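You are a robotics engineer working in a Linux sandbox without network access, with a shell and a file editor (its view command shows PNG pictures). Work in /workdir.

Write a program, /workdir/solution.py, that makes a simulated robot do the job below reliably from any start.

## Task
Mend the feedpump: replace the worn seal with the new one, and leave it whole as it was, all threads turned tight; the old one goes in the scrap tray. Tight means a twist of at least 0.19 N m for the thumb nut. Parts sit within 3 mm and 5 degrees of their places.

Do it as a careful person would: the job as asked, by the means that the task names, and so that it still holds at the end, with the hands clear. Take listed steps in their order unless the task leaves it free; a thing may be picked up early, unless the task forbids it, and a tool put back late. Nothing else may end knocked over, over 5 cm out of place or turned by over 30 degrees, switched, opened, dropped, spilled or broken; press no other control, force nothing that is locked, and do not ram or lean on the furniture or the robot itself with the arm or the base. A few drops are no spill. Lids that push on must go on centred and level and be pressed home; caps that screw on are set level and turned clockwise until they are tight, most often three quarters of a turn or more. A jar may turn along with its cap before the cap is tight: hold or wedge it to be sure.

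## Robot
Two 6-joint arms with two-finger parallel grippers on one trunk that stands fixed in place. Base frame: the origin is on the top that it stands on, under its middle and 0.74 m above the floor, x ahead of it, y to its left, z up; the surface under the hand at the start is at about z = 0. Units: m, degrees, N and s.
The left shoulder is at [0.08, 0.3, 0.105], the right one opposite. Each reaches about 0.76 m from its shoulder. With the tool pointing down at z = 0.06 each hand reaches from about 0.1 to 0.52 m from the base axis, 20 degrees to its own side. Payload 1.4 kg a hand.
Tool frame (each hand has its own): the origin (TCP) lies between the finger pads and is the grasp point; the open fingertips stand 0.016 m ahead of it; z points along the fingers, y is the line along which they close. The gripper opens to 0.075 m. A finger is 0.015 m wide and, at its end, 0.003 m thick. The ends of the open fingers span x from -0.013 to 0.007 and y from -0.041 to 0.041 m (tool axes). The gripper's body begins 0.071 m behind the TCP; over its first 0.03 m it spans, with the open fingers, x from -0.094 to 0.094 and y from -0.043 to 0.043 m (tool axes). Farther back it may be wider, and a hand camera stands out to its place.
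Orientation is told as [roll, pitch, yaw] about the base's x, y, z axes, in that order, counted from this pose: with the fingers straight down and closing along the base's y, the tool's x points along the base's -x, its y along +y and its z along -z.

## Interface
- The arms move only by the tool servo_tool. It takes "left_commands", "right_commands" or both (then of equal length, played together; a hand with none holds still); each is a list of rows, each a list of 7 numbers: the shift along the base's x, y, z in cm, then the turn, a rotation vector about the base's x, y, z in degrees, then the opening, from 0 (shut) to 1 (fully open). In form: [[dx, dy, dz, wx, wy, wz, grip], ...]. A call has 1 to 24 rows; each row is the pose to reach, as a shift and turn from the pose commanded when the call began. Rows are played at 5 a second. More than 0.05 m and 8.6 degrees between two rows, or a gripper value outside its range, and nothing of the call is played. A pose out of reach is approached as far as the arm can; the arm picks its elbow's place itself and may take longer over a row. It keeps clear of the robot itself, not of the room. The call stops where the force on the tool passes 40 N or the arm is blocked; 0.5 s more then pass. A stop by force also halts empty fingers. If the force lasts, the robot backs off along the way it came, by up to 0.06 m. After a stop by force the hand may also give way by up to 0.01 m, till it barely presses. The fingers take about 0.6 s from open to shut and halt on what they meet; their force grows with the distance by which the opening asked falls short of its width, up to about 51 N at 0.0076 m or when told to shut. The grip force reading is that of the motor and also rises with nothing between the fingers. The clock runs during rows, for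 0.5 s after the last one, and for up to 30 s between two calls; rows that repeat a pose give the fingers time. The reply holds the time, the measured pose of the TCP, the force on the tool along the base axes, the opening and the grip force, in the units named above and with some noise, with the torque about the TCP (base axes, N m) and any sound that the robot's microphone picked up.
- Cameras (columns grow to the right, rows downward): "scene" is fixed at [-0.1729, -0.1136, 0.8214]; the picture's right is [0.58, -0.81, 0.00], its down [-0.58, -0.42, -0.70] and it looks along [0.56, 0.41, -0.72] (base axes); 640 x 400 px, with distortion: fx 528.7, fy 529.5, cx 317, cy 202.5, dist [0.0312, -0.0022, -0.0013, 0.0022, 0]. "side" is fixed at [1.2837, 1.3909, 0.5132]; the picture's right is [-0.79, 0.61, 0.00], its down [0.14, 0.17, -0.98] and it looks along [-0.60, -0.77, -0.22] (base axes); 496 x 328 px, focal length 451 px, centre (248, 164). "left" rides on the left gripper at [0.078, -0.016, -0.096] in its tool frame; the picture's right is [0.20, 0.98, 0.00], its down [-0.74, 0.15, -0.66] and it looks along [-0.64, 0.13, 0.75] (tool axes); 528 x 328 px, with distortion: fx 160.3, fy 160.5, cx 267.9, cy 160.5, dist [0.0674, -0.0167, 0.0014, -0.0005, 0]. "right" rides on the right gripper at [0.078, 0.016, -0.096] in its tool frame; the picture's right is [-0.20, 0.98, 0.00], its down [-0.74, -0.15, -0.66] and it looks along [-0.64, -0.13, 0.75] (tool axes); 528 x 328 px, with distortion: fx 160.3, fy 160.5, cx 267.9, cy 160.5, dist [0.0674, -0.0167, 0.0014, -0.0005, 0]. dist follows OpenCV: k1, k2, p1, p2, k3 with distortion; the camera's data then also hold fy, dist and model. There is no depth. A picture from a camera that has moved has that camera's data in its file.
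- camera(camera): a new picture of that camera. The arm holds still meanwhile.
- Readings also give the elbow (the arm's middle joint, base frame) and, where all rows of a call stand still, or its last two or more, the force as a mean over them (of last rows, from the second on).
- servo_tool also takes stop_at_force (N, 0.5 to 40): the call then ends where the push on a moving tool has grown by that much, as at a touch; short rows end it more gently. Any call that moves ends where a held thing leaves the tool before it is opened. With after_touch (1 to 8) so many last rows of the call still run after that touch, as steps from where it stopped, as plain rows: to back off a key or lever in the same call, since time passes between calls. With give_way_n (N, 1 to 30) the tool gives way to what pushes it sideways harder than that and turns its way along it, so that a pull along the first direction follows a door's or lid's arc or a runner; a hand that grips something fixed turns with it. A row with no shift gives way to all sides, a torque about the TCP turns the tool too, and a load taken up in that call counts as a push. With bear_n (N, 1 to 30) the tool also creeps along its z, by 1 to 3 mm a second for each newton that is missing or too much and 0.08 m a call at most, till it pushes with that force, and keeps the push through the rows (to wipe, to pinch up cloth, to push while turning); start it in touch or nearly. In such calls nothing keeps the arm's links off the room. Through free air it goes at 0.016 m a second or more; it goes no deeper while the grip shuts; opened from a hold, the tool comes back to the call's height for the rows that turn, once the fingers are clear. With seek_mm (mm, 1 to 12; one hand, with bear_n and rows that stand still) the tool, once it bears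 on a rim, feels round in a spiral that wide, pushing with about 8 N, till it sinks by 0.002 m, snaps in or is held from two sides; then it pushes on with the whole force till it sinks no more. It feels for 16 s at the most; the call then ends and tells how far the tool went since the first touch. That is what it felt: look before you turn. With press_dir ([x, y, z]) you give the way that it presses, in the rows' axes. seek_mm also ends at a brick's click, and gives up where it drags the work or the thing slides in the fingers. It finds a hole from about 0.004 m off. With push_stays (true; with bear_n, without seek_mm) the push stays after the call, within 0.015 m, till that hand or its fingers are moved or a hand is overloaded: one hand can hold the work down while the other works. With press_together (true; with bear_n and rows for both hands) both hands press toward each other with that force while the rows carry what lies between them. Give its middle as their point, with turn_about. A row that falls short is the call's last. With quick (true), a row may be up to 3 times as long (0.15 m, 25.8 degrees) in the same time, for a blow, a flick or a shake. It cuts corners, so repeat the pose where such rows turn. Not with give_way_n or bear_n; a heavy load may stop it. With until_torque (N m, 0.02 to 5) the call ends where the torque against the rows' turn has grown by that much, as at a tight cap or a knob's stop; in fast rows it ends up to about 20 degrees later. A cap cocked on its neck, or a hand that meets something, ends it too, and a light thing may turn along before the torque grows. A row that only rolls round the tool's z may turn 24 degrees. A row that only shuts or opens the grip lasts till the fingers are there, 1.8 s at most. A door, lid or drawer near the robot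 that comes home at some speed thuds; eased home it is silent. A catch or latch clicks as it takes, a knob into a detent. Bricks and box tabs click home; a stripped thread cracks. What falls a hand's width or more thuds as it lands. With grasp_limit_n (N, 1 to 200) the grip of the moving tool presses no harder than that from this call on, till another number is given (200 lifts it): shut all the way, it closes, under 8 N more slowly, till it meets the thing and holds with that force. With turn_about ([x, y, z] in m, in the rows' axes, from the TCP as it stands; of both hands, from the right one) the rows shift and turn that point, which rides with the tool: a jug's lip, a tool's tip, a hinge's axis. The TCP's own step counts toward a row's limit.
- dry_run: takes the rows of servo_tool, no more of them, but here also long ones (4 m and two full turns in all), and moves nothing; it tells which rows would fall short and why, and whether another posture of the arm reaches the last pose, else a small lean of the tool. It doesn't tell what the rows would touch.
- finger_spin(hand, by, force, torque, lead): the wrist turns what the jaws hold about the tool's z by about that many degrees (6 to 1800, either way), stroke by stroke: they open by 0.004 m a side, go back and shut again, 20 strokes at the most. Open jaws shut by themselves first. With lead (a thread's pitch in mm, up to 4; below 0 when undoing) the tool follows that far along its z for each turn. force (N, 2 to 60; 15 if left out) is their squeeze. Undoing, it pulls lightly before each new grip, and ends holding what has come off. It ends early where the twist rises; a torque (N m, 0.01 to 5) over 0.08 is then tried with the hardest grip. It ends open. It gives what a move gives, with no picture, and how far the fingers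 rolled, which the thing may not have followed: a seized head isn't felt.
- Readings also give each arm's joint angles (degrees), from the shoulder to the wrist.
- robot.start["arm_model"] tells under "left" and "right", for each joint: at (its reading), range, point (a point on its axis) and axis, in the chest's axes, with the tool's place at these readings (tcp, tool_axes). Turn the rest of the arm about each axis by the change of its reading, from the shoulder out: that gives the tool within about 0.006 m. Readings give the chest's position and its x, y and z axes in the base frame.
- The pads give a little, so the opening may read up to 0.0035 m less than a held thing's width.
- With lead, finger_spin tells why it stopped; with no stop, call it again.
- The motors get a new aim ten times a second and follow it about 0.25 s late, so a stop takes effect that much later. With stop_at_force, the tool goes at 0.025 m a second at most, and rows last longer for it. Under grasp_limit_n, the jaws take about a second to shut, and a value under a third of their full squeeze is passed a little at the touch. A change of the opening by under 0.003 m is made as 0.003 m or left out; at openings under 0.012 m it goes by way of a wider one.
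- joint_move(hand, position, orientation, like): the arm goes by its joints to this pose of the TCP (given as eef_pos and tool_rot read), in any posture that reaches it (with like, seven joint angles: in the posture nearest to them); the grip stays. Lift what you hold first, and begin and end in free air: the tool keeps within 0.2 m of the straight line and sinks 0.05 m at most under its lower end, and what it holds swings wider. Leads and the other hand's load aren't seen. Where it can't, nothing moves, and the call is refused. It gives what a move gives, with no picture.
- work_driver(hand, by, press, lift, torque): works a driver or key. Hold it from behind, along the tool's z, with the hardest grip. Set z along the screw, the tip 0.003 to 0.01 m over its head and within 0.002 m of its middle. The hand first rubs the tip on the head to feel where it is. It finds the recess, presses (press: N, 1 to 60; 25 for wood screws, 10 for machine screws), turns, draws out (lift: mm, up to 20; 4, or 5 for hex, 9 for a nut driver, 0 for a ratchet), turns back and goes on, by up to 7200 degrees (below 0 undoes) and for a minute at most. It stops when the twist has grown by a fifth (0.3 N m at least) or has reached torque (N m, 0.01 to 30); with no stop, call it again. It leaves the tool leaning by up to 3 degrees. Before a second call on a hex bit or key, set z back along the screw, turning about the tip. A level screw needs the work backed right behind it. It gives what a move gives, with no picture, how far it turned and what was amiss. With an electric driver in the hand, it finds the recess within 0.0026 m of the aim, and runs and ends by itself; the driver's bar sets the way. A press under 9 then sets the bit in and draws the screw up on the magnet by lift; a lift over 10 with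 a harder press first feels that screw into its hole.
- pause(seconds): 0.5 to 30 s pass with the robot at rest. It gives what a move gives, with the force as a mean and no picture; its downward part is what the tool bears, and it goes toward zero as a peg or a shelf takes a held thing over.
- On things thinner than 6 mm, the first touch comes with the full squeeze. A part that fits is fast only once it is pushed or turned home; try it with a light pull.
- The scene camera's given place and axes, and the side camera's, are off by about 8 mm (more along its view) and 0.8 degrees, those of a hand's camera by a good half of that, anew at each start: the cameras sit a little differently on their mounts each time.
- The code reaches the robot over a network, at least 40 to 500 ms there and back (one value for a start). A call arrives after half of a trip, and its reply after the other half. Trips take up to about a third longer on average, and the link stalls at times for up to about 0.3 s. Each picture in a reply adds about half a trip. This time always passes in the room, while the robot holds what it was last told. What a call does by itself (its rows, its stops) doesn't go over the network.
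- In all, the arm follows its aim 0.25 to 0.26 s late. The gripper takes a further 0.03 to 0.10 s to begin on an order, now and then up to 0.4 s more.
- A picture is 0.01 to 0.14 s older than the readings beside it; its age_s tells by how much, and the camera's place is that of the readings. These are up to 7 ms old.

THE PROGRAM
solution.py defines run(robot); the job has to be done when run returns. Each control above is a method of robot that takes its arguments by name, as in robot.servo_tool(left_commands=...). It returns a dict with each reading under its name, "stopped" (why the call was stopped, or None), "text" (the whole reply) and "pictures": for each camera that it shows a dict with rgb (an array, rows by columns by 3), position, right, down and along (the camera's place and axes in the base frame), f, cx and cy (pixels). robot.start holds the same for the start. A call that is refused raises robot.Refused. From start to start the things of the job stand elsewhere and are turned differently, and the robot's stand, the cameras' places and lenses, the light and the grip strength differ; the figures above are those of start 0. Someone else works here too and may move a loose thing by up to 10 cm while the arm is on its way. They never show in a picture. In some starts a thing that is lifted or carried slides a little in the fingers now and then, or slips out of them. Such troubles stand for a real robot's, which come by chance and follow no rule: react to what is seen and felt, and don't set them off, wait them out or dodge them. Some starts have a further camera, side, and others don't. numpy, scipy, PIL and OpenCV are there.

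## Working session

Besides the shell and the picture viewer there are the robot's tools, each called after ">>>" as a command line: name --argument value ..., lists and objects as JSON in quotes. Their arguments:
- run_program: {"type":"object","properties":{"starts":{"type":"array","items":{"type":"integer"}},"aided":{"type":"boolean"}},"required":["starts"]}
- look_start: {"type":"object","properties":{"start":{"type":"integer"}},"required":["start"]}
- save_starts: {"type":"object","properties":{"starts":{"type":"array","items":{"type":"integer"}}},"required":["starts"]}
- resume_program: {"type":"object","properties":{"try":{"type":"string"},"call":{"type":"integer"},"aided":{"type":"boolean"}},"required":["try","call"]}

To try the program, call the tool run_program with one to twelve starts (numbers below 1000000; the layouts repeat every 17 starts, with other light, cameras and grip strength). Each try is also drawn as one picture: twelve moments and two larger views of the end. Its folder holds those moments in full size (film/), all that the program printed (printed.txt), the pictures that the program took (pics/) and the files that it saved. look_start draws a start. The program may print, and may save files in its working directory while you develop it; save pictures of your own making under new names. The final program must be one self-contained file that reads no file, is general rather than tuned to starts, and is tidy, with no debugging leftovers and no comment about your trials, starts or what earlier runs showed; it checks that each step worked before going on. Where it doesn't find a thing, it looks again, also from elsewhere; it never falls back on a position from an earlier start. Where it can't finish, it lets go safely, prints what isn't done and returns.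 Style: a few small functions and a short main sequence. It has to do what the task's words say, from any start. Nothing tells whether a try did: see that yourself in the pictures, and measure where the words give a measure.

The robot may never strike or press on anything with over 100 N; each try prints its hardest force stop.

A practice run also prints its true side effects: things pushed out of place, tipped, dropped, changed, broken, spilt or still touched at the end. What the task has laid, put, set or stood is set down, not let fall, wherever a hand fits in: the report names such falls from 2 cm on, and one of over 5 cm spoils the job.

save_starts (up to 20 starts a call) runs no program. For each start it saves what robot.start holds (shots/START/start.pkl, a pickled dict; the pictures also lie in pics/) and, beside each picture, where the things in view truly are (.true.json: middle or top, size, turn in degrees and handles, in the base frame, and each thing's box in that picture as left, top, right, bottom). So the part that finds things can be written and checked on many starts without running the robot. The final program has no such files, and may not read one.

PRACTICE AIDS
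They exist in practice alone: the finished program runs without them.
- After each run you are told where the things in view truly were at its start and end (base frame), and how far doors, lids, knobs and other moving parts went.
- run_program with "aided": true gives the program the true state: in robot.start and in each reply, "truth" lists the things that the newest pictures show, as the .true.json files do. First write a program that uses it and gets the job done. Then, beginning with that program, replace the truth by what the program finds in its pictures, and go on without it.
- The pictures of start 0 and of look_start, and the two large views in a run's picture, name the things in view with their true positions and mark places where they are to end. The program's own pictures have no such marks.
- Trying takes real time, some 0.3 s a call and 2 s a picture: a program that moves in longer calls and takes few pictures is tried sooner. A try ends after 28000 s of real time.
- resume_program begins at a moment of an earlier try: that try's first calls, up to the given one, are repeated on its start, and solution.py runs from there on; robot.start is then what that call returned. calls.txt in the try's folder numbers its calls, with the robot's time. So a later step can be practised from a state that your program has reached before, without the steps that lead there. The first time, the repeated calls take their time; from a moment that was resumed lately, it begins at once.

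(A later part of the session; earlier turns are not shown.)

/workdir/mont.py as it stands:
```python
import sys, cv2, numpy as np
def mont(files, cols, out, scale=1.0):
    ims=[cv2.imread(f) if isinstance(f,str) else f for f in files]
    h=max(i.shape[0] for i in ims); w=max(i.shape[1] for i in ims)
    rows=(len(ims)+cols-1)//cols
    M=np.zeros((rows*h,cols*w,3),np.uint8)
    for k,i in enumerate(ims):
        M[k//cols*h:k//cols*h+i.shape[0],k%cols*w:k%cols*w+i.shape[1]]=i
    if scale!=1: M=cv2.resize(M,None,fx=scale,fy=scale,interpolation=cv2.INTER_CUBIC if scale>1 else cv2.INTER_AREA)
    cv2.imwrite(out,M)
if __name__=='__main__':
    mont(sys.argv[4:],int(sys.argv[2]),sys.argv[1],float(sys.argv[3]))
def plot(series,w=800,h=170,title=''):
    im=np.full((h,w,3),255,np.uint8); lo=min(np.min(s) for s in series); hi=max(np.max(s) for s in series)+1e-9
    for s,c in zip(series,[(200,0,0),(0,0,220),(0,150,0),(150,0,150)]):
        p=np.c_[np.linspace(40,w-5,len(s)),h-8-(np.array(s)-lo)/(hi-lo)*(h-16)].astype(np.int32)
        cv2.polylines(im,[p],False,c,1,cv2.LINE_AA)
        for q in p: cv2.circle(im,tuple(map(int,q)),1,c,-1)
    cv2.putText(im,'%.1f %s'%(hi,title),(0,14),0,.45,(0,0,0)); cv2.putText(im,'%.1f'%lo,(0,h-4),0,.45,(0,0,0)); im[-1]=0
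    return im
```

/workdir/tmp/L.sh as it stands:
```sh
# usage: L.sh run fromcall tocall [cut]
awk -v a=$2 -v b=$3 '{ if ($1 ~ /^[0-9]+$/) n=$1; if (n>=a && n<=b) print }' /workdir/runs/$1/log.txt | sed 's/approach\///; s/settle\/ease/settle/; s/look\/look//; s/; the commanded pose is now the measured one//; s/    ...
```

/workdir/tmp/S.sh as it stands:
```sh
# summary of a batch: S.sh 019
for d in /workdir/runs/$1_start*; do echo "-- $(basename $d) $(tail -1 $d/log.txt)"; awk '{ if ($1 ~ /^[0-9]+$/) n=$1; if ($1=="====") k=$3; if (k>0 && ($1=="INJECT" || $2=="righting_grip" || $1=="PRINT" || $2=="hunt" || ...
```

>>> run_program --starts '[200,201,202,203,204,205,206,207,208,209,210,211]'

```text
start 200: the program ran to its end; ended at 1356 s after 489 calls; force stops 1, the hardest at 41 N; side effects: none; picture: runs/031_start200/film.png
truly, at the start (base frame, m): wash block middle [0.322, 0.202, 0.054], turned -135.0 degrees; new seal middle [0.395, 0.182, 0.005], turned -101.0 degrees; pump head middle [0.322, 0.202, 0.082], turned -135.0 degrees; clamp bar middle [0.322, 0.202, 0.107], turned -135.0 degrees; thumb nut middle [0.342, 0.221, 0.117], turned -135.0 degrees; thumb nut middle [0.302, 0.182, 0.117], turned -135.0 degrees; pmp scrap top [0.18, 0.06, 0.004], turned -135.0 degrees; scrap tray middle [0.18, 0.06, 0.013], turned -135.0 degrees; leaflet middle [0.587, -0.019, 0.133], turned -122.0 degrees
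truly, at the end (base frame, m): wash block middle [0.322, 0.202, 0.054], turned -135.0 degrees; new seal middle [0.322, 0.202, 0.075], turned -101.0 degrees; pump head middle [0.322, 0.202, 0.082], turned -135.0 degrees; clamp bar middle [0.322, 0.202, 0.106], turned -135.0 degrees; thumb nut middle [0.342, 0.221, 0.117], turned 65.0 degrees; thumb nut middle [0.302, 0.182, 0.117], turned 113.0 degrees; worn seal middle [0.179, 0.058, 0.009], turned -133.0 degrees; pmp scrap top [0.18, 0.06, 0.004], turned -135.0 degrees; scrap tray middle [0.18, 0.06, 0.013], turned -135.0 degrees; leaflet middle [0.587, -0.019, 0.133], turned -122.0 degrees
take off the pump head: stopped in row 5 (left hand): the force on the tool passed its limit at 41 N (the readings are from after the stop); the commanded pose is now the measured one
fit the new seal: something is in the hand's way
The pump has its new seal and is whole again.

start 201: the program ran to its end; ended at 127 s after 72 calls; force stops 0; side effects: none; picture: runs/031_start201/film.png
truly, at the start (base frame, m): wash block middle [0.286, 0.166, 0.054], turned -135.0 degrees; new seal middle [0.475, 0.177, 0.005], turned 85.0 degrees; pump head middle [0.286, 0.166, 0.082], turned -135.0 degrees; clamp bar middle [0.286, 0.166, 0.107], turned -135.0 degrees; thumb nut middle [0.306, 0.186, 0.117], turned -135.0 degrees; thumb nut middle [0.267, 0.146, 0.117], turned -135.0 degrees; pmp scrap top [0.145, 0.025, 0.004], turned -135.0 degrees; scrap tray middle [0.145, 0.025, 0.013], turned -135.0 degrees; leaflet middle [0.628, -0.026, 0.133], turned -134.0 degrees
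truly, at the end (base frame, m): wash block middle [0.286, 0.166, 0.054], turned -135.0 degrees; new seal middle [0.475, 0.177, 0.005], turned 85.0 degrees; pump head middle [0.286, 0.166, 0.082], turned -135.0 degrees; clamp bar middle [0.286, 0.166, 0.107], turned -135.0 degrees; thumb nut middle [0.306, 0.186, 0.117], turned -135.0 degrees; thumb nut middle [0.267, 0.146, 0.117], turned -135.0 degrees; pmp scrap top [0.145, 0.025, 0.004], turned -135.0 degrees; scrap tray middle [0.145, 0.025, 0.013], turned -135.0 degrees; leaflet middle [0.628, -0.026, 0.133], turned -134.0 degrees
find the things: the pump is nowhere to be seen
find the things: the pump is nowhere to be seen
find the things: the pump is nowhere to be seen
find the things: the pump is nowhere to be seen
find the things: the pump is nowhere to be seen
find the things: the pump is nowhere to be seen
Not done: find the things, take off the thumb nut, take off the thumb nut, take off the clamp bar, take off the pump head, take off the seal collar, scrap the worn seal, fit the new seal, fit the seal collar, fit the pump head, fit the clamp bar, screw on a thumb nut, screw on a thumb nut, tighten a thumb nut again, tighten a thumb nut again, take the hand away

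start 202: the program ran to its end; ended at 592 s after 184 calls; force stops 0; side effects: none; picture: runs/031_start202/film.png
truly, at the start (base frame, m): wash block middle [0.235, -0.08, 0.054], turned -90.0 degrees; new seal middle [0.222, 0.154, 0.005], turned -41.0 degrees; pump head middle [0.235, -0.08, 0.082], turned -90.0 degrees; clamp bar middle [0.235, -0.08, 0.107], turned -90.0 degrees; thumb nut middle [0.235, -0.052, 0.117], turned -90.0 degrees; thumb nut middle [0.235, -0.108, 0.117], turned -90.0 degrees; pmp scrap top [0.235, -0.28, 0.004], turned -90.0 degrees; scrap tray middle [0.235, -0.28, 0.013], turned -90.0 degrees; leaflet middle [0.564, -0.105, 0.133], turned -80.0 degrees
truly, at the end (base frame, m): wash block middle [0.235, -0.08, 0.054], turned -90.0 degrees; new seal middle [0.222, 0.154, 0.005], turned -41.0 degrees; pump head middle [0.235, -0.08, 0.082], turned -90.0 degrees; clamp bar middle [0.11, 0.006, 0.005], turned -90.0 degrees; thumb nut middle [0.091, -0.116, 0.007], turned -120.0 degrees; thumb nut middle [0.194, 0.062, 0.007], turned 76.0 degrees; pmp scrap top [0.235, -0.28, 0.004], turned -90.0 degrees; scrap tray middle [0.235, -0.28, 0.013], turned -90.0 degrees; leaflet middle [0.564, -0.105, 0.133], turned -80.0 degrees
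take off the pump head: the hand finds no clear way
take off the pump head: the hand finds no clear way
take off the pump head: the hand finds no clear way
take off the pump head: the hand finds no clear way
take off the pump head: the hand finds no clear way
take off the pump head: the hand finds no clear way
Not done: take off the pump head, take off the seal collar, scrap the worn seal, fit the new seal, fit the seal collar, fit the pump head, fit the clamp bar, screw on a thumb nut, screw on a thumb nut, tighten a thumb nut again, tighten a thumb nut again, take the hand away

start 203: the program ran to its end; ended at 1248 s after 465 calls; force stops 0; side effects: none; picture: runs/031_start203/film.png
truly, at the start (base frame, m): wash block middle [0.357, 0.237, 0.054], turned -135.0 degrees; new seal middle [0.434, 0.341, 0.005], turned -32.0 degrees; pump head middle [0.357, 0.237, 0.082], turned -135.0 degrees; clamp bar middle [0.357, 0.237, 0.107], turned -135.0 degrees; thumb nut middle [0.377, 0.257, 0.117], turned -135.0 degrees; thumb nut middle [0.337, 0.217, 0.117], turned -135.0 degrees; pmp scrap top [0.216, 0.095, 0.004], turned -135.0 degrees; leaflet middle [0.554, 0.082, 0.133], turned -144.0 degrees; scrap tray middle [0.216, 0.095, 0.013], turned -135.0 degrees
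truly, at the end (base frame, m): wash block middle [0.357, 0.237, 0.054], turned -135.0 degrees; new seal middle [0.357, 0.237, 0.075], turned -96.0 degrees; pump head middle [0.357, 0.237, 0.082], turned -135.0 degrees; clamp bar middle [0.357, 0.236, 0.106], turned -135.0 degrees; thumb nut middle [0.377, 0.257, 0.117], turned 145.0 degrees; thumb nut middle [0.337, 0.217, 0.117], turned 156.0 degrees; worn seal middle [0.218, 0.097, 0.009], turned -135.0 degrees; pmp scrap top [0.216, 0.095, 0.004], turned -135.0 degrees; scrap tray middle [0.216, 0.095, 0.013], turned -135.0 degrees; leaflet middle [0.554, 0.082, 0.133], turned -144.0 degrees
The pump has its new seal and is whole again.

start 204: the program ran to its end; ended at 1235 s after 464 calls; force stops 0; side effects: none; picture: runs/031_start204/film.png
truly, at the start (base frame, m): wash block middle [0.392, 0.272, 0.054], turned -135.0 degrees; new seal middle [0.455, 0.177, 0.005], turned 20.0 degrees; pump head middle [0.392, 0.272, 0.082], turned -135.0 degrees; clamp bar middle [0.392, 0.272, 0.107], turned -135.0 degrees; thumb nut middle [0.412, 0.292, 0.117], turned -135.0 degrees; thumb nut middle [0.373, 0.252, 0.117], turned -135.0 degrees; pmp scrap top [0.251, 0.131, 0.004], turned -135.0 degrees; scrap tray middle [0.251, 0.131, 0.013], turned -135.0 degrees; leaflet middle [0.572, -0.001, 0.133], turned -152.0 degrees
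truly, at the end (base frame, m): wash block middle [0.392, 0.272, 0.054], turned -135.0 degrees; new seal middle [0.392, 0.272, 0.075], turned 104.0 degrees; pump head middle [0.392, 0.272, 0.082], turned -135.0 degrees; clamp bar middle [0.392, 0.272, 0.106], turned -135.0 degrees; thumb nut middle [0.412, 0.292, 0.117], turned 116.0 degrees; thumb nut middle [0.373, 0.252, 0.117], turned -157.0 degrees; worn seal middle [0.254, 0.13, 0.009], turned -135.0 degrees; pmp scrap top [0.251, 0.131, 0.004], turned -135.0 degrees; scrap tray middle [0.251, 0.131, 0.013], turned -135.0 degrees; leaflet middle [0.572, -0.001, 0.133], turned -152.0 degrees
The pump has its new seal and is whole again.

start 205: the program ran to its end; ended at 1326 s after 492 calls; force stops 0; side effects: none; picture: runs/031_start205/film.png
truly, at the start (base frame, m): wash block middle [0.322, 0.202, 0.054], turned -135.0 degrees; new seal middle [0.398, 0.379, 0.005], turned -47.0 degrees; pump head middle [0.322, 0.202, 0.082], turned -135.0 degrees; clamp bar middle [0.322, 0.202, 0.107], turned -135.0 degrees; thumb nut middle [0.342, 0.221, 0.117], turned -135.0 degrees; thumb nut middle [0.302, 0.182, 0.117], turned -135.0 degrees; pmp scrap top [0.18, 0.06, 0.004], turned -135.0 degrees; scrap tray middle [0.18, 0.06, 0.013], turned -135.0 degrees; leaflet middle [0.526, -0.042, 0.133], turned -144.0 degrees
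truly, at the end (base frame, m): wash block middle [0.322, 0.202, 0.054], turned -135.0 degrees; pump head middle [0.322, 0.201, 0.082], turned -135.0 degrees; clamp bar middle [0.321, 0.201, 0.106], turned -135.0 degrees; thumb nut middle [0.342, 0.221, 0.117], turned 75.0 degrees; thumb nut middle [0.302, 0.182, 0.117], turned 35.0 degrees; pmp scrap top [0.18, 0.06, 0.004], turned -135.0 degrees; scrap tray middle [0.18, 0.06, 0.013], turned -135.0 degrees; leaflet middle [0.526, -0.042, 0.133], turned -144.0 degrees
take off the pump head: stopped in row 21 (left hand): the held thing left the tool; the commanded pose is now the measured one
fit the clamp bar: stopped in row 3 (left hand): the held thing left the tool; the commanded pose is now the measured one
The pump has its new seal and is whole again.

start 206: the program ran to its end; ended at 1408 s after 465 calls; force stops 0; side effects: none; picture: runs/031_start206/film.png
truly, at the start (base frame, m): wash block middle [0.322, 0.202, 0.054], turned -135.0 degrees; new seal middle [0.343, 0.349, 0.005], turned 82.0 degrees; pump head middle [0.322, 0.202, 0.082], turned -135.0 degrees; clamp bar middle [0.322, 0.202, 0.107], turned -135.0 degrees; thumb nut middle [0.342, 0.221, 0.117], turned -135.0 degrees; thumb nut middle [0.302, 0.182, 0.117], turned -135.0 degrees; pmp scrap top [0.18, 0.06, 0.004], turned -135.0 degrees; scrap tray middle [0.18, 0.06, 0.013], turned -135.0 degrees; leaflet middle [0.591, -0.003, 0.133], turned -122.0 degrees
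truly, at the end (base frame, m): wash block middle [0.322, 0.201, 0.054], turned -135.0 degrees; new seal middle [0.321, 0.202, 0.075], turned 87.0 degrees; pump head middle [0.322, 0.202, 0.082], turned -135.0 degrees; clamp bar middle [0.322, 0.201, 0.106], turned -135.0 degrees; thumb nut middle [0.342, 0.221, 0.117], turned 89.0 degrees; thumb nut middle [0.302, 0.182, 0.117], turned 51.0 degrees; worn seal middle [0.183, 0.056, 0.009], turned 133.0 degrees; pmp scrap top [0.18, 0.06, 0.004], turned -135.0 degrees; scrap tray middle [0.18, 0.06, 0.013], turned -135.0 degrees; leaflet middle [0.591, -0.003, 0.133], turned -122.0 degrees
The pump has its new seal and is whole again.

start 207: the program ran to its end; ended at 1490 s after 511 calls; force stops 0; side effects: none; picture: runs/031_start207/film.png
truly, at the start (base frame, m): wash block middle [0.357, 0.237, 0.054], turned -135.0 degrees; new seal middle [0.437, 0.362, 0.005], turned 142.0 degrees; pump head middle [0.357, 0.237, 0.082], turned -135.0 degrees; clamp bar middle [0.357, 0.237, 0.107], turned -135.0 degrees; thumb nut middle [0.377, 0.257, 0.117], turned -135.0 degrees; thumb nut middle [0.337, 0.217, 0.117], turned -135.0 degrees; pmp scrap top [0.216, 0.095, 0.004], turned -135.0 degrees; leaflet middle [0.595, 0.077, 0.133], turned -146.0 degrees; scrap tray middle [0.216, 0.095, 0.013], turned -135.0 degrees
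truly, at the end (base frame, m): wash block middle [0.357, 0.237, 0.054], turned -135.0 degrees; new seal middle [0.357, 0.237, 0.075], turned 97.0 degrees; pump head middle [0.357, 0.237, 0.082], turned -135.0 degrees; clamp bar middle [0.357, 0.237, 0.106], turned -135.0 degrees; thumb nut middle [0.377, 0.257, 0.117], turned 95.0 degrees; thumb nut middle [0.337, 0.217, 0.117], turned 171.0 degrees; pmp scrap top [0.216, 0.095, 0.004], turned -135.0 degrees; scrap tray middle [0.216, 0.095, 0.013], turned -135.0 degrees; leaflet middle [0.595, 0.077, 0.133], turned -146.0 degrees
take off the pump head: stopped in row 10 (left hand): the held thing left the tool; the commanded pose is now the measured one
screw on a thumb nut: stopped in row 3 (left hand): the held thing left the tool; the commanded pose is now the measured one
The pump has its new seal and is whole again.

start 208: the program ran to its end; ended at 1127 s after 446 calls; force stops 0; side effects: none; picture: runs/031_start208/film.png
truly, at the start (base frame, m): wash block middle [0.322, 0.202, 0.054], turned -135.0 degrees; new seal middle [0.478, 0.231, 0.005], turned 175.0 degrees; pump head middle [0.322, 0.202, 0.082], turned -135.0 degrees; clamp bar middle [0.322, 0.202, 0.107], turned -135.0 degrees; thumb nut middle [0.342, 0.221, 0.117], turned -135.0 degrees; thumb nut middle [0.302, 0.182, 0.117], turned -135.0 degrees; pmp scrap top [0.18, 0.06, 0.004], turned -135.0 degrees; leaflet middle [0.532, -0.002, 0.133], turned -138.0 degrees; scrap tray middle [0.18, 0.06, 0.013], turned -135.0 degrees
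truly, at the end (base frame, m): wash block middle [0.322, 0.202, 0.054], turned -135.0 degrees; new seal middle [0.322, 0.202, 0.075], turned -167.0 degrees; pump head middle [0.322, 0.202, 0.082], turned -135.0 degrees; clamp bar middle [0.322, 0.202, 0.106], turned -136.0 degrees; thumb nut middle [0.342, 0.221, 0.117], turned 86.0 degrees; thumb nut middle [0.302, 0.182, 0.117], turned 124.0 degrees; worn seal middle [0.182, 0.056, 0.009], turned 135.0 degrees; pmp scrap top [0.18, 0.06, 0.004], turned -135.0 degrees; scrap tray middle [0.18, 0.06, 0.013], turned -135.0 degrees; leaflet middle [0.532, -0.002, 0.133], turned -138.0 degrees
The pump has its new seal and is whole again.

start 209: the program ran to its end; ended at 1295 s after 486 calls; force stops 0; side effects: none; picture: runs/031_start209/film.png
truly, at the start (base frame, m): wash block middle [0.322, 0.202, 0.054], turned -135.0 degrees; new seal middle [0.423, 0.25, 0.005], turned 78.0 degrees; pump head middle [0.322, 0.202, 0.082], turned -135.0 degrees; clamp bar middle [0.322, 0.202, 0.107], turned -135.0 degrees; thumb nut middle [0.342, 0.221, 0.117], turned -135.0 degrees; thumb nut middle [0.302, 0.182, 0.117], turned -135.0 degrees; pmp scrap top [0.18, 0.06, 0.004], turned -135.0 degrees; leaflet middle [0.506, -0.03, 0.133], turned -145.0 degrees; scrap tray middle [0.18, 0.06, 0.013], turned -135.0 degrees
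truly, at the end (base frame, m): wash block middle [0.322, 0.202, 0.054], turned -135.0 degrees; new seal middle [0.322, 0.202, 0.075], turned 61.0 degrees; pump head middle [0.322, 0.202, 0.082], turned -135.0 degrees; clamp bar middle [0.322, 0.202, 0.106], turned -135.0 degrees; thumb nut middle [0.342, 0.221, 0.117], turned 143.0 degrees; thumb nut middle [0.302, 0.182, 0.117], turned 122.0 degrees; worn seal middle [0.18, 0.057, 0.009], turned 135.0 degrees; pmp scrap top [0.18, 0.06, 0.004], turned -135.0 degrees; leaflet middle [0.506, -0.03, 0.133], turned -145.0 degrees; scrap tray middle [0.18, 0.06, 0.013], turned -135.0 degrees
The pump has its new seal and is whole again.

start 210: the program ran to its end; ended at 1219 s after 454 calls; force stops 0; side effects: none; picture: runs/031_start210/film.png
truly, at the start (base frame, m): wash block middle [0.392, 0.272, 0.054], turned -135.0 degrees; new seal middle [0.29, 0.298, 0.005], turned 59.0 degrees; pump head middle [0.392, 0.272, 0.082], turned -135.0 degrees; clamp bar middle [0.392, 0.272, 0.107], turned -135.0 degrees; thumb nut middle [0.412, 0.292, 0.117], turned -135.0 degrees; thumb nut middle [0.373, 0.252, 0.117], turned -135.0 degrees; pmp scrap top [0.251, 0.131, 0.004], turned -135.0 degrees; scrap tray middle [0.251, 0.131, 0.013], turned -135.0 degrees; leaflet middle [0.71, 0.053, 0.133], turned -132.0 degrees
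truly, at the end (base frame, m): wash block middle [0.392, 0.272, 0.054], turned -135.0 degrees; new seal middle [0.392, 0.272, 0.075], turned 18.0 degrees; pump head middle [0.392, 0.273, 0.082], turned -135.0 degrees; clamp bar middle [0.392, 0.272, 0.106], turned -135.0 degrees; thumb nut middle [0.412, 0.292, 0.117], turned 158.0 degrees; thumb nut middle [0.373, 0.252, 0.117], turned -136.0 degrees; worn seal middle [0.256, 0.132, 0.009], turned -134.0 degrees; pmp scrap top [0.251, 0.131, 0.004], turned -135.0 degrees; scrap tray middle [0.251, 0.131, 0.013], turned -135.0 degrees; leaflet middle [0.71, 0.053, 0.133], turned -132.0 degrees
The pump has its new seal and is whole again.

start 211: the program ran to its end; ended at 1415 s after 491 calls; force stops 0; side effects: none; picture: runs/031_start211/film.png
truly, at the start (base frame, m): wash block middle [0.322, 0.202, 0.054], turned -135.0 degrees; new seal middle [0.237, 0.152, 0.005], turned -180.0 degrees; pump head middle [0.322, 0.202, 0.082], turned -135.0 degrees; clamp bar middle [0.322, 0.202, 0.107], turned -135.0 degrees; thumb nut middle [0.342, 0.221, 0.117], turned -135.0 degrees; thumb nut middle [0.302, 0.182, 0.117], turned -135.0 degrees; pmp scrap top [0.18, 0.06, 0.004], turned -135.0 degrees; scrap tray middle [0.18, 0.06, 0.013], turned -135.0 degrees; leaflet middle [0.634, 0.029, 0.133], turned -140.0 degrees
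truly, at the end (base frame, m): wash block middle [0.322, 0.202, 0.054], turned -135.0 degrees; new seal middle [0.322, 0.201, 0.075], turned -165.0 degrees; pump head middle [0.322, 0.202, 0.082], turned -135.0 degrees; clamp bar middle [0.322, 0.201, 0.106], turned -135.0 degrees; thumb nut middle [0.342, 0.221, 0.117], turned 115.0 degrees; thumb nut middle [0.302, 0.182, 0.117], turned -3.0 degrees; worn seal middle [0.183, 0.062, 0.009], turned -135.0 degrees; pmp scrap top [0.18, 0.06, 0.004], turned -135.0 degrees; scrap tray middle [0.18, 0.06, 0.013], turned -135.0 degrees; leaflet middle [0.634, 0.029, 0.133], turned -140.0 degrees
The pump has its new seal and is whole again.
```

```bash
cd /workdir/tmp; sh L.sh 031_start202 0 400 190 "PIC|settle|spin" | tail -60; sh S.sh 031; ls ../runs/031_start201 ../runs/031_start201/pics | head -30; cat base.py
```

```text
 . touch_down 9.5
103 t356 set_down/let_go/open [-142.7 -38.7 31.1][ 1.7 -0.2 90.2] F [ 0 -1 -1] w38.0 g0 
104 t358 set_down/let_go/rise/move [-141.8 -39.6 48. ][ 1. 0.1 90.3] F [ 0 -3 -2] w38.0 g0 
==== step 2 take off the thumb nut call 104 cpu 71
 . fit_pump 0.68 [-1.3 0.4 -0.4 0.2 -0.3 -0. ]
142 t481 free/unscrew/comes_off/grasp/travel [-29.3 2.4 159.8][ 0.6 0. 30.4] F [ 0 -1 -1] w37.7 g0 
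 . fit_pump 0.56 [-1.4 0.9 -0.4 0.2 -0.3 -0.2]
147 t494 free/unscrew/comes_off/grasp/hold/hold/shut [-28.6 0.9 136.8][ 0.1 0.1 29.9] F [1 2 2] w24.1 g57 
 . hold thumb nut part in tool [-0.1 -0. 19.4]
148 t498 free/unscrew/comes_off/ease [-27.3 -0.4 147.3][ 0.1 -0.2 30.2] F [-1 0 -1] w24.1 g57 
149 t499 lift/move [-26.5 -0.1 157. ][ 0.2 -0.2 30.1] F [-3 -2 -4] w24.1 g57 
 . free_spot [ 40. -140. 0.][ 0. 0. 75.]
150 t511 set_down/bring/travel [ 41.8 -137.8 190.1][ 10.8 -5. 103.7] F [1 2 1] w24.1 g57 
151 t516 set_down/bring/travel/move [ 39.3 -139.8 38.6][ 0.6 0.2 105.2] F [1 0 1] w24.1 g56 
 . bring [0.56] [-0.1 -0. 19.4]
153 t522 set_down/touch_down/ease [ 36.5 -139.1 17.5][ 0.9 -0.2 105.1] F [1 0 4] w24.1 g57 
 . touch_down -1.9
154 t524 set_down/let_go/open [ 36.6 -138.7 17.7][ 0.9 -0.2 105. ] F [-1 -2 -1] w38.0 g0 
155 t526 set_down/let_go/rise/move [ 37.2 -138.6 38.6][ 0.4 0.3 105.1] F [ 0 0 -2] w38.0 g0 
==== step 3 take off the clamp bar call 155 cpu 87
156 t528 free/grasp/travel/move [ 36.7 -138. 73.8][ 0.4 0.3 105.1] F [ 1 -1 -2] w38.0 g0 
157 t532 free/grasp/travel [ 7.5 0.1 178.6][ -1.1 -14.4 179.7] F [-2 0 -2] w38.0 g0 
158 t533 free/grasp/travel/move [ 8. -0.5 142.5][ -0.2 -13.5 179.6] F [2 3 1] w38.0 g0 
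 . fit_pump 0.65 [ 2. 1.8 1.3 -0.1 0. 0.3]
162 t542 free/grasp/hold/hold/shut [ 8.5 0.4 124. ][ -0.2 -15. -179.9] F [1 0 1] w24.9 g56 
 . hold clamp bar part in tool [-2.5 -0. 23.3]
163 t544 lift/move [ 9. 0.4 156.8][ -0.4 -15.2 -179.8] F [-2 -2 -2] w24.9 g57 
 . free_spot [ -80. -120. 0.][ 0. 0. -0.]
164 t546 set_down/bring/travel/move [ 8.5 1. 178.2][ -0.3 -15.1 -179.9] F [-2 -3 -3] w24.9 g57 
165 t551 set_down/bring/travel [ -72.2 -120.1 52.3][ 0.8 -15. -180. ] F [1 0 1] w24.9 g56 
166 t552 set_down/bring/travel/move [ -71.2 -120.4 41.2][ 0.8 -14.9 -180. ] F [0 0 2] w24.9 g57 
 . bring [0.65] [-2.5 -0. 23.3]
168 t559 set_down/touch_down/ease [ -74.4 -119.3 26.3][ -0.3 -16.2 179.7] F [-1 -2 5] w24.9 g57 
 . touch_down 4.4
169 t561 set_down/let_go/open [ -74.5 -118.9 26.7][ -0.2 -16.2 179.6] F [-2 -2 0] w37.7 g0 
170 t562 set_down/let_go/rise/move [ -72.1 -118.8 40.6][ 0.1 -15.2 179.5] F [ 0 0 -3] w37.7 g0 
==== step 4 take off the pump head call 170 cpu 90
PRINT take off the pump head: the hand finds no clear way
171 t564 recover/get_clear/open [ -72.3 -118.7 40.4][ 0.2 -15.2 179.4] F [-1 0 -1] w49.3 g0 
172 t566 recover/get_clear/rise/move [ -71.4 -118.6 58.4][ 0.3 -14.2 179.4] F [ 0 0 -2] w49.3 g0 
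PRINT take off the pump head: the hand finds no clear way
173 t568 recover/get_clear/open [ -72.1 -118.7 60.7][ 0.4 -14.5 179.4] F [ 0 0 -2] w64.1 g0 
174 t569 recover/get_clear/rise/move [ -73.4 -118.7 87.2][ 0.5 -14.3 179.4] F [ 1 0 -2] w64.1 g0 
PRINT take off the pump head: the hand finds no clear way
175 t572 recover/get_clear/open [ -73.6 -119.1 88.6][ 0.5 -14.7 179.5] F [ 0 1 -1] w75.1 g0 
176 t573 recover/get_clear/rise/move [ -72.4 -118.3 112.6][ 0.5 -14.9 179.4] F [ 0 1 -1] w75.1 g0 
PRINT take off the pump head: the hand finds no clear way
177 t576 recover/get_clear/open [ -72.4 -118.9 113.5][ 0.6 -14.9 179.5] F [ 0 0 -2] w75.1 g0 
178 t577 recover/get_clear/rise/move [ -75.2 -117.6 141.9][ 0.5 -15.6 179.4] F [ 0 0 -2] w75.1 g0 
PRINT take off the pump head: the hand finds no clear way
179 t580 recover/get_clear/open [ -75.1 -118.5 141.9][ 0.5 -15.6 179.5] F [-1 0 -1] w75.1 g0 
180 t582 recover/get_clear/rise/move [ -74.5 -118.6 169.2][ 0.4 -16.1 179.6] F [ 1 -2 -2] w75.1 g0 
PRINT take off the pump head: the hand finds no clear way
==== step 5 let go call 180 cpu 94
181 t584 give_up/get_clear/open [ -74.7 -118.5 169.4][ 0.4 -16.2 179.6] F [ 0 -2 -1] w75.1 g0 
182 t586 give_up/get_clear/rise/move [ -73.6 -118.6 193.3][ 0.3 -16.3 179.6] F [ 0 -4 -4] w75.1 g0 
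183 t589 give_up/withdraw/travel/move [ -69.7 -118.2 368.8][ -5. -45.5 -177.6] F [ 0 -1 -4] w75.1 g0 
184 t592 give_up/withdraw/travel [ 52.2 -43.6 191.7][ 0.8 -9. 142.3] F [2 2 3] w75.1 g0 
PRINT Not done: take off the pump head, take off the seal collar, scrap the worn seal, fit the new seal, fit the seal collar, fit the pump head, fit the clamp bar, screw on a thumb nut, scre
END call 184 t 591.7 cpu 96
-- 031_start200 END call 489 t 1355.8 cpu 212
4 150 PRINT take off the pump head: stopped in row 5 (left hand): the force on the tool passed its limit at 41 N (the readings are
4 168 . hunt pump head [-141.1 -120.2 0. ][ 0. 0. -0.2]
7 211 PRINT fit the new seal: something is in the hand's way
7 218 . check new seal False [0.2, 0.09, 0.16, 0.03, 0.1, 0.08] [-50.1 123.9 0. ][ 0. 0. -28.1]
7 225 . hunt new seal [-45.6 91.1 0. ][ 0. 0. -47.4]
-- 031_start201 END call 72 t 0 cpu 120
-- 031_start202 END call 184 t 591.7 cpu 96
4 170 PRINT take off the pump head: the hand finds no clear way
-- 031_start203 END call 465 t 1247.9 cpu 167
-- 031_start204 END call 464 t 1235.2 cpu 171
-- 031_start205 END call 492 t 1326.2 cpu 265
4 143 PRINT take off the pump head: stopped in row 21 (left hand): the held thing left the tool; the commanded pose is now the mea
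4 151 . hunt pump head [-126.5 -141.4 0. ][ 0. 0. -3.9]
10 267 PRINT fit the clamp bar: stopped in row 3 (left hand): the held thing left the tool; the commanded pose is now the measured
10 280 . hunt clamp bar [ 123.6 -101.6 0. ][ 0. 0. -5.7]
12 381 . check thumb nut False [0.11, 0.17, 0.13, 0.24, 0.11, 0.24] [ -40.5 -139.7 0. ][ 0. 0. 15.2]
12 399 . hunt thumb nut [ -90.1 -193.3 0. ][ 0. 0. -48.3]
-- 031_start206 END call 465 t 1408.2 cpu 165
-- 031_start207 END call 511 t 1489.6 cpu 264
4 137 PRINT take off the pump head: stopped in row 10 (left hand): the held thing left the tool; the commanded pose is now the mea
4 148 . hunt pump head [-0.1 0. 62.6][0. 0. 0.]
4 173 . hunt pump head [-142.4 -141.1 0. ][0. 0. 0.1]
11 309 PRINT screw on a thumb nut: stopped in row 3 (left hand): the held thing left the tool; the commanded pose is now the measu
11 324 . hunt thumb nut [ 46.2 -146.7 0. ][ 0. 0. -50.9]
-- 031_start208 END call 446 t 1127.4 cpu 165
-- 031_start209 END call 486 t 1295.3 cpu 175
-- 031_start210 END call 454 t 1219.2 cpu 168
-- 031_start211 END call 491 t 1415.3 cpu 271
10 256 . check clamp bar False [0.14, 0.21, 0.16, 0.27, 0.21, 0.33] [ 40. -138.8 0. ][ 0. 0. -0.]
10 272 . hunt clamp bar [ 12.7 -210.4 0. ][ 0. 0. -21.5]
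10 272 . righting_grip [ -18.5 -198.1 18.9][ 0. 20. 158.5] comf -0.6 rest tilt 0
10 297 . hunt clamp bar [ 34.3 -137.9 0. ][0. 0. 0.9]
../runs/031_start201:
calls.txt
film
film.png
log.txt
pics
pics.pkl
printed.txt
solution.py
state0.pkl
state1.pkl

../runs/031_start201/pics:
000_left.json
000_left.png
000_right.json
000_right.png
000_scene.json
000_scene.png
000_side.json
000_side.png
001_scene.json
001_scene.png
002_right.json
002_right.png
003_left.json
003_left.png
004_side.json
004_side.png
005_scene.json
import sys; sys.path.insert(0,'/workdir')
import os
for _f in ('p1_shapes','p2_view','p3_things','p4_arm','p5_job'):
    if os.path.exists('/workdir/'+_f+'.py'): exec(open('/workdir/'+_f+'.py').read())
import pickle,glob,json,time
from mont import mont,plot
np.set_printoptions(precision=2, suppress=True, linewidth=200)
def shot(s):
    st=pickle.load(open(f'/workdir/shots/{s}/start.pkl','rb')); tr={}
    for f in glob.glob(f'/workdir/shots/{s}/pics/*.true.json')+glob.glob(f'/workdir/shots/{s%17}/pics/*.true.json'):
        for t in json.load(open(f))['things']:
            if 'centre' in t: tr.setdefault(t['name'],pose((t['centre'][0]*1000,t['centre'][1]*1000,0),(0,0,t['yaw'])))
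    tr['pump']=tr.get('wash block',tr.get('pump head'))
    return st,tr
def draw(v,items,s=5,box=None,half=80,g=0.7):
    pts=[v.project(carry(T,e[:,:3])) for e,T in items]
    if box is None:
        c=np.vstack(pts); c=(c.min(0)+c.max(0))/2
    else: c=np.array(box)
    o=np.clip((c-half).astype(int),0,v.size-2*half)
    a=v.rgb[o[1]:o[1]+2*half,o[0]:o[0]+2*half,::-1]; a=(255*(a/255.)**g).astype(np.uint8)
    a=cv2.resize(a,None,fx=s,fy=s,interpolation=cv2.INTER_CUBIC)
    for p,col in zip(pts,[(0,0,255),(0,255,0),(255,0,0),(0,255,255),(255,0,255)]*3):
        for q in (p-o+.5)*s-.5: cv2.circle(a,(int(q[0]*16),int(q[1]*16)),14,col,-1,cv2.LINE_AA,4)
    return a
```

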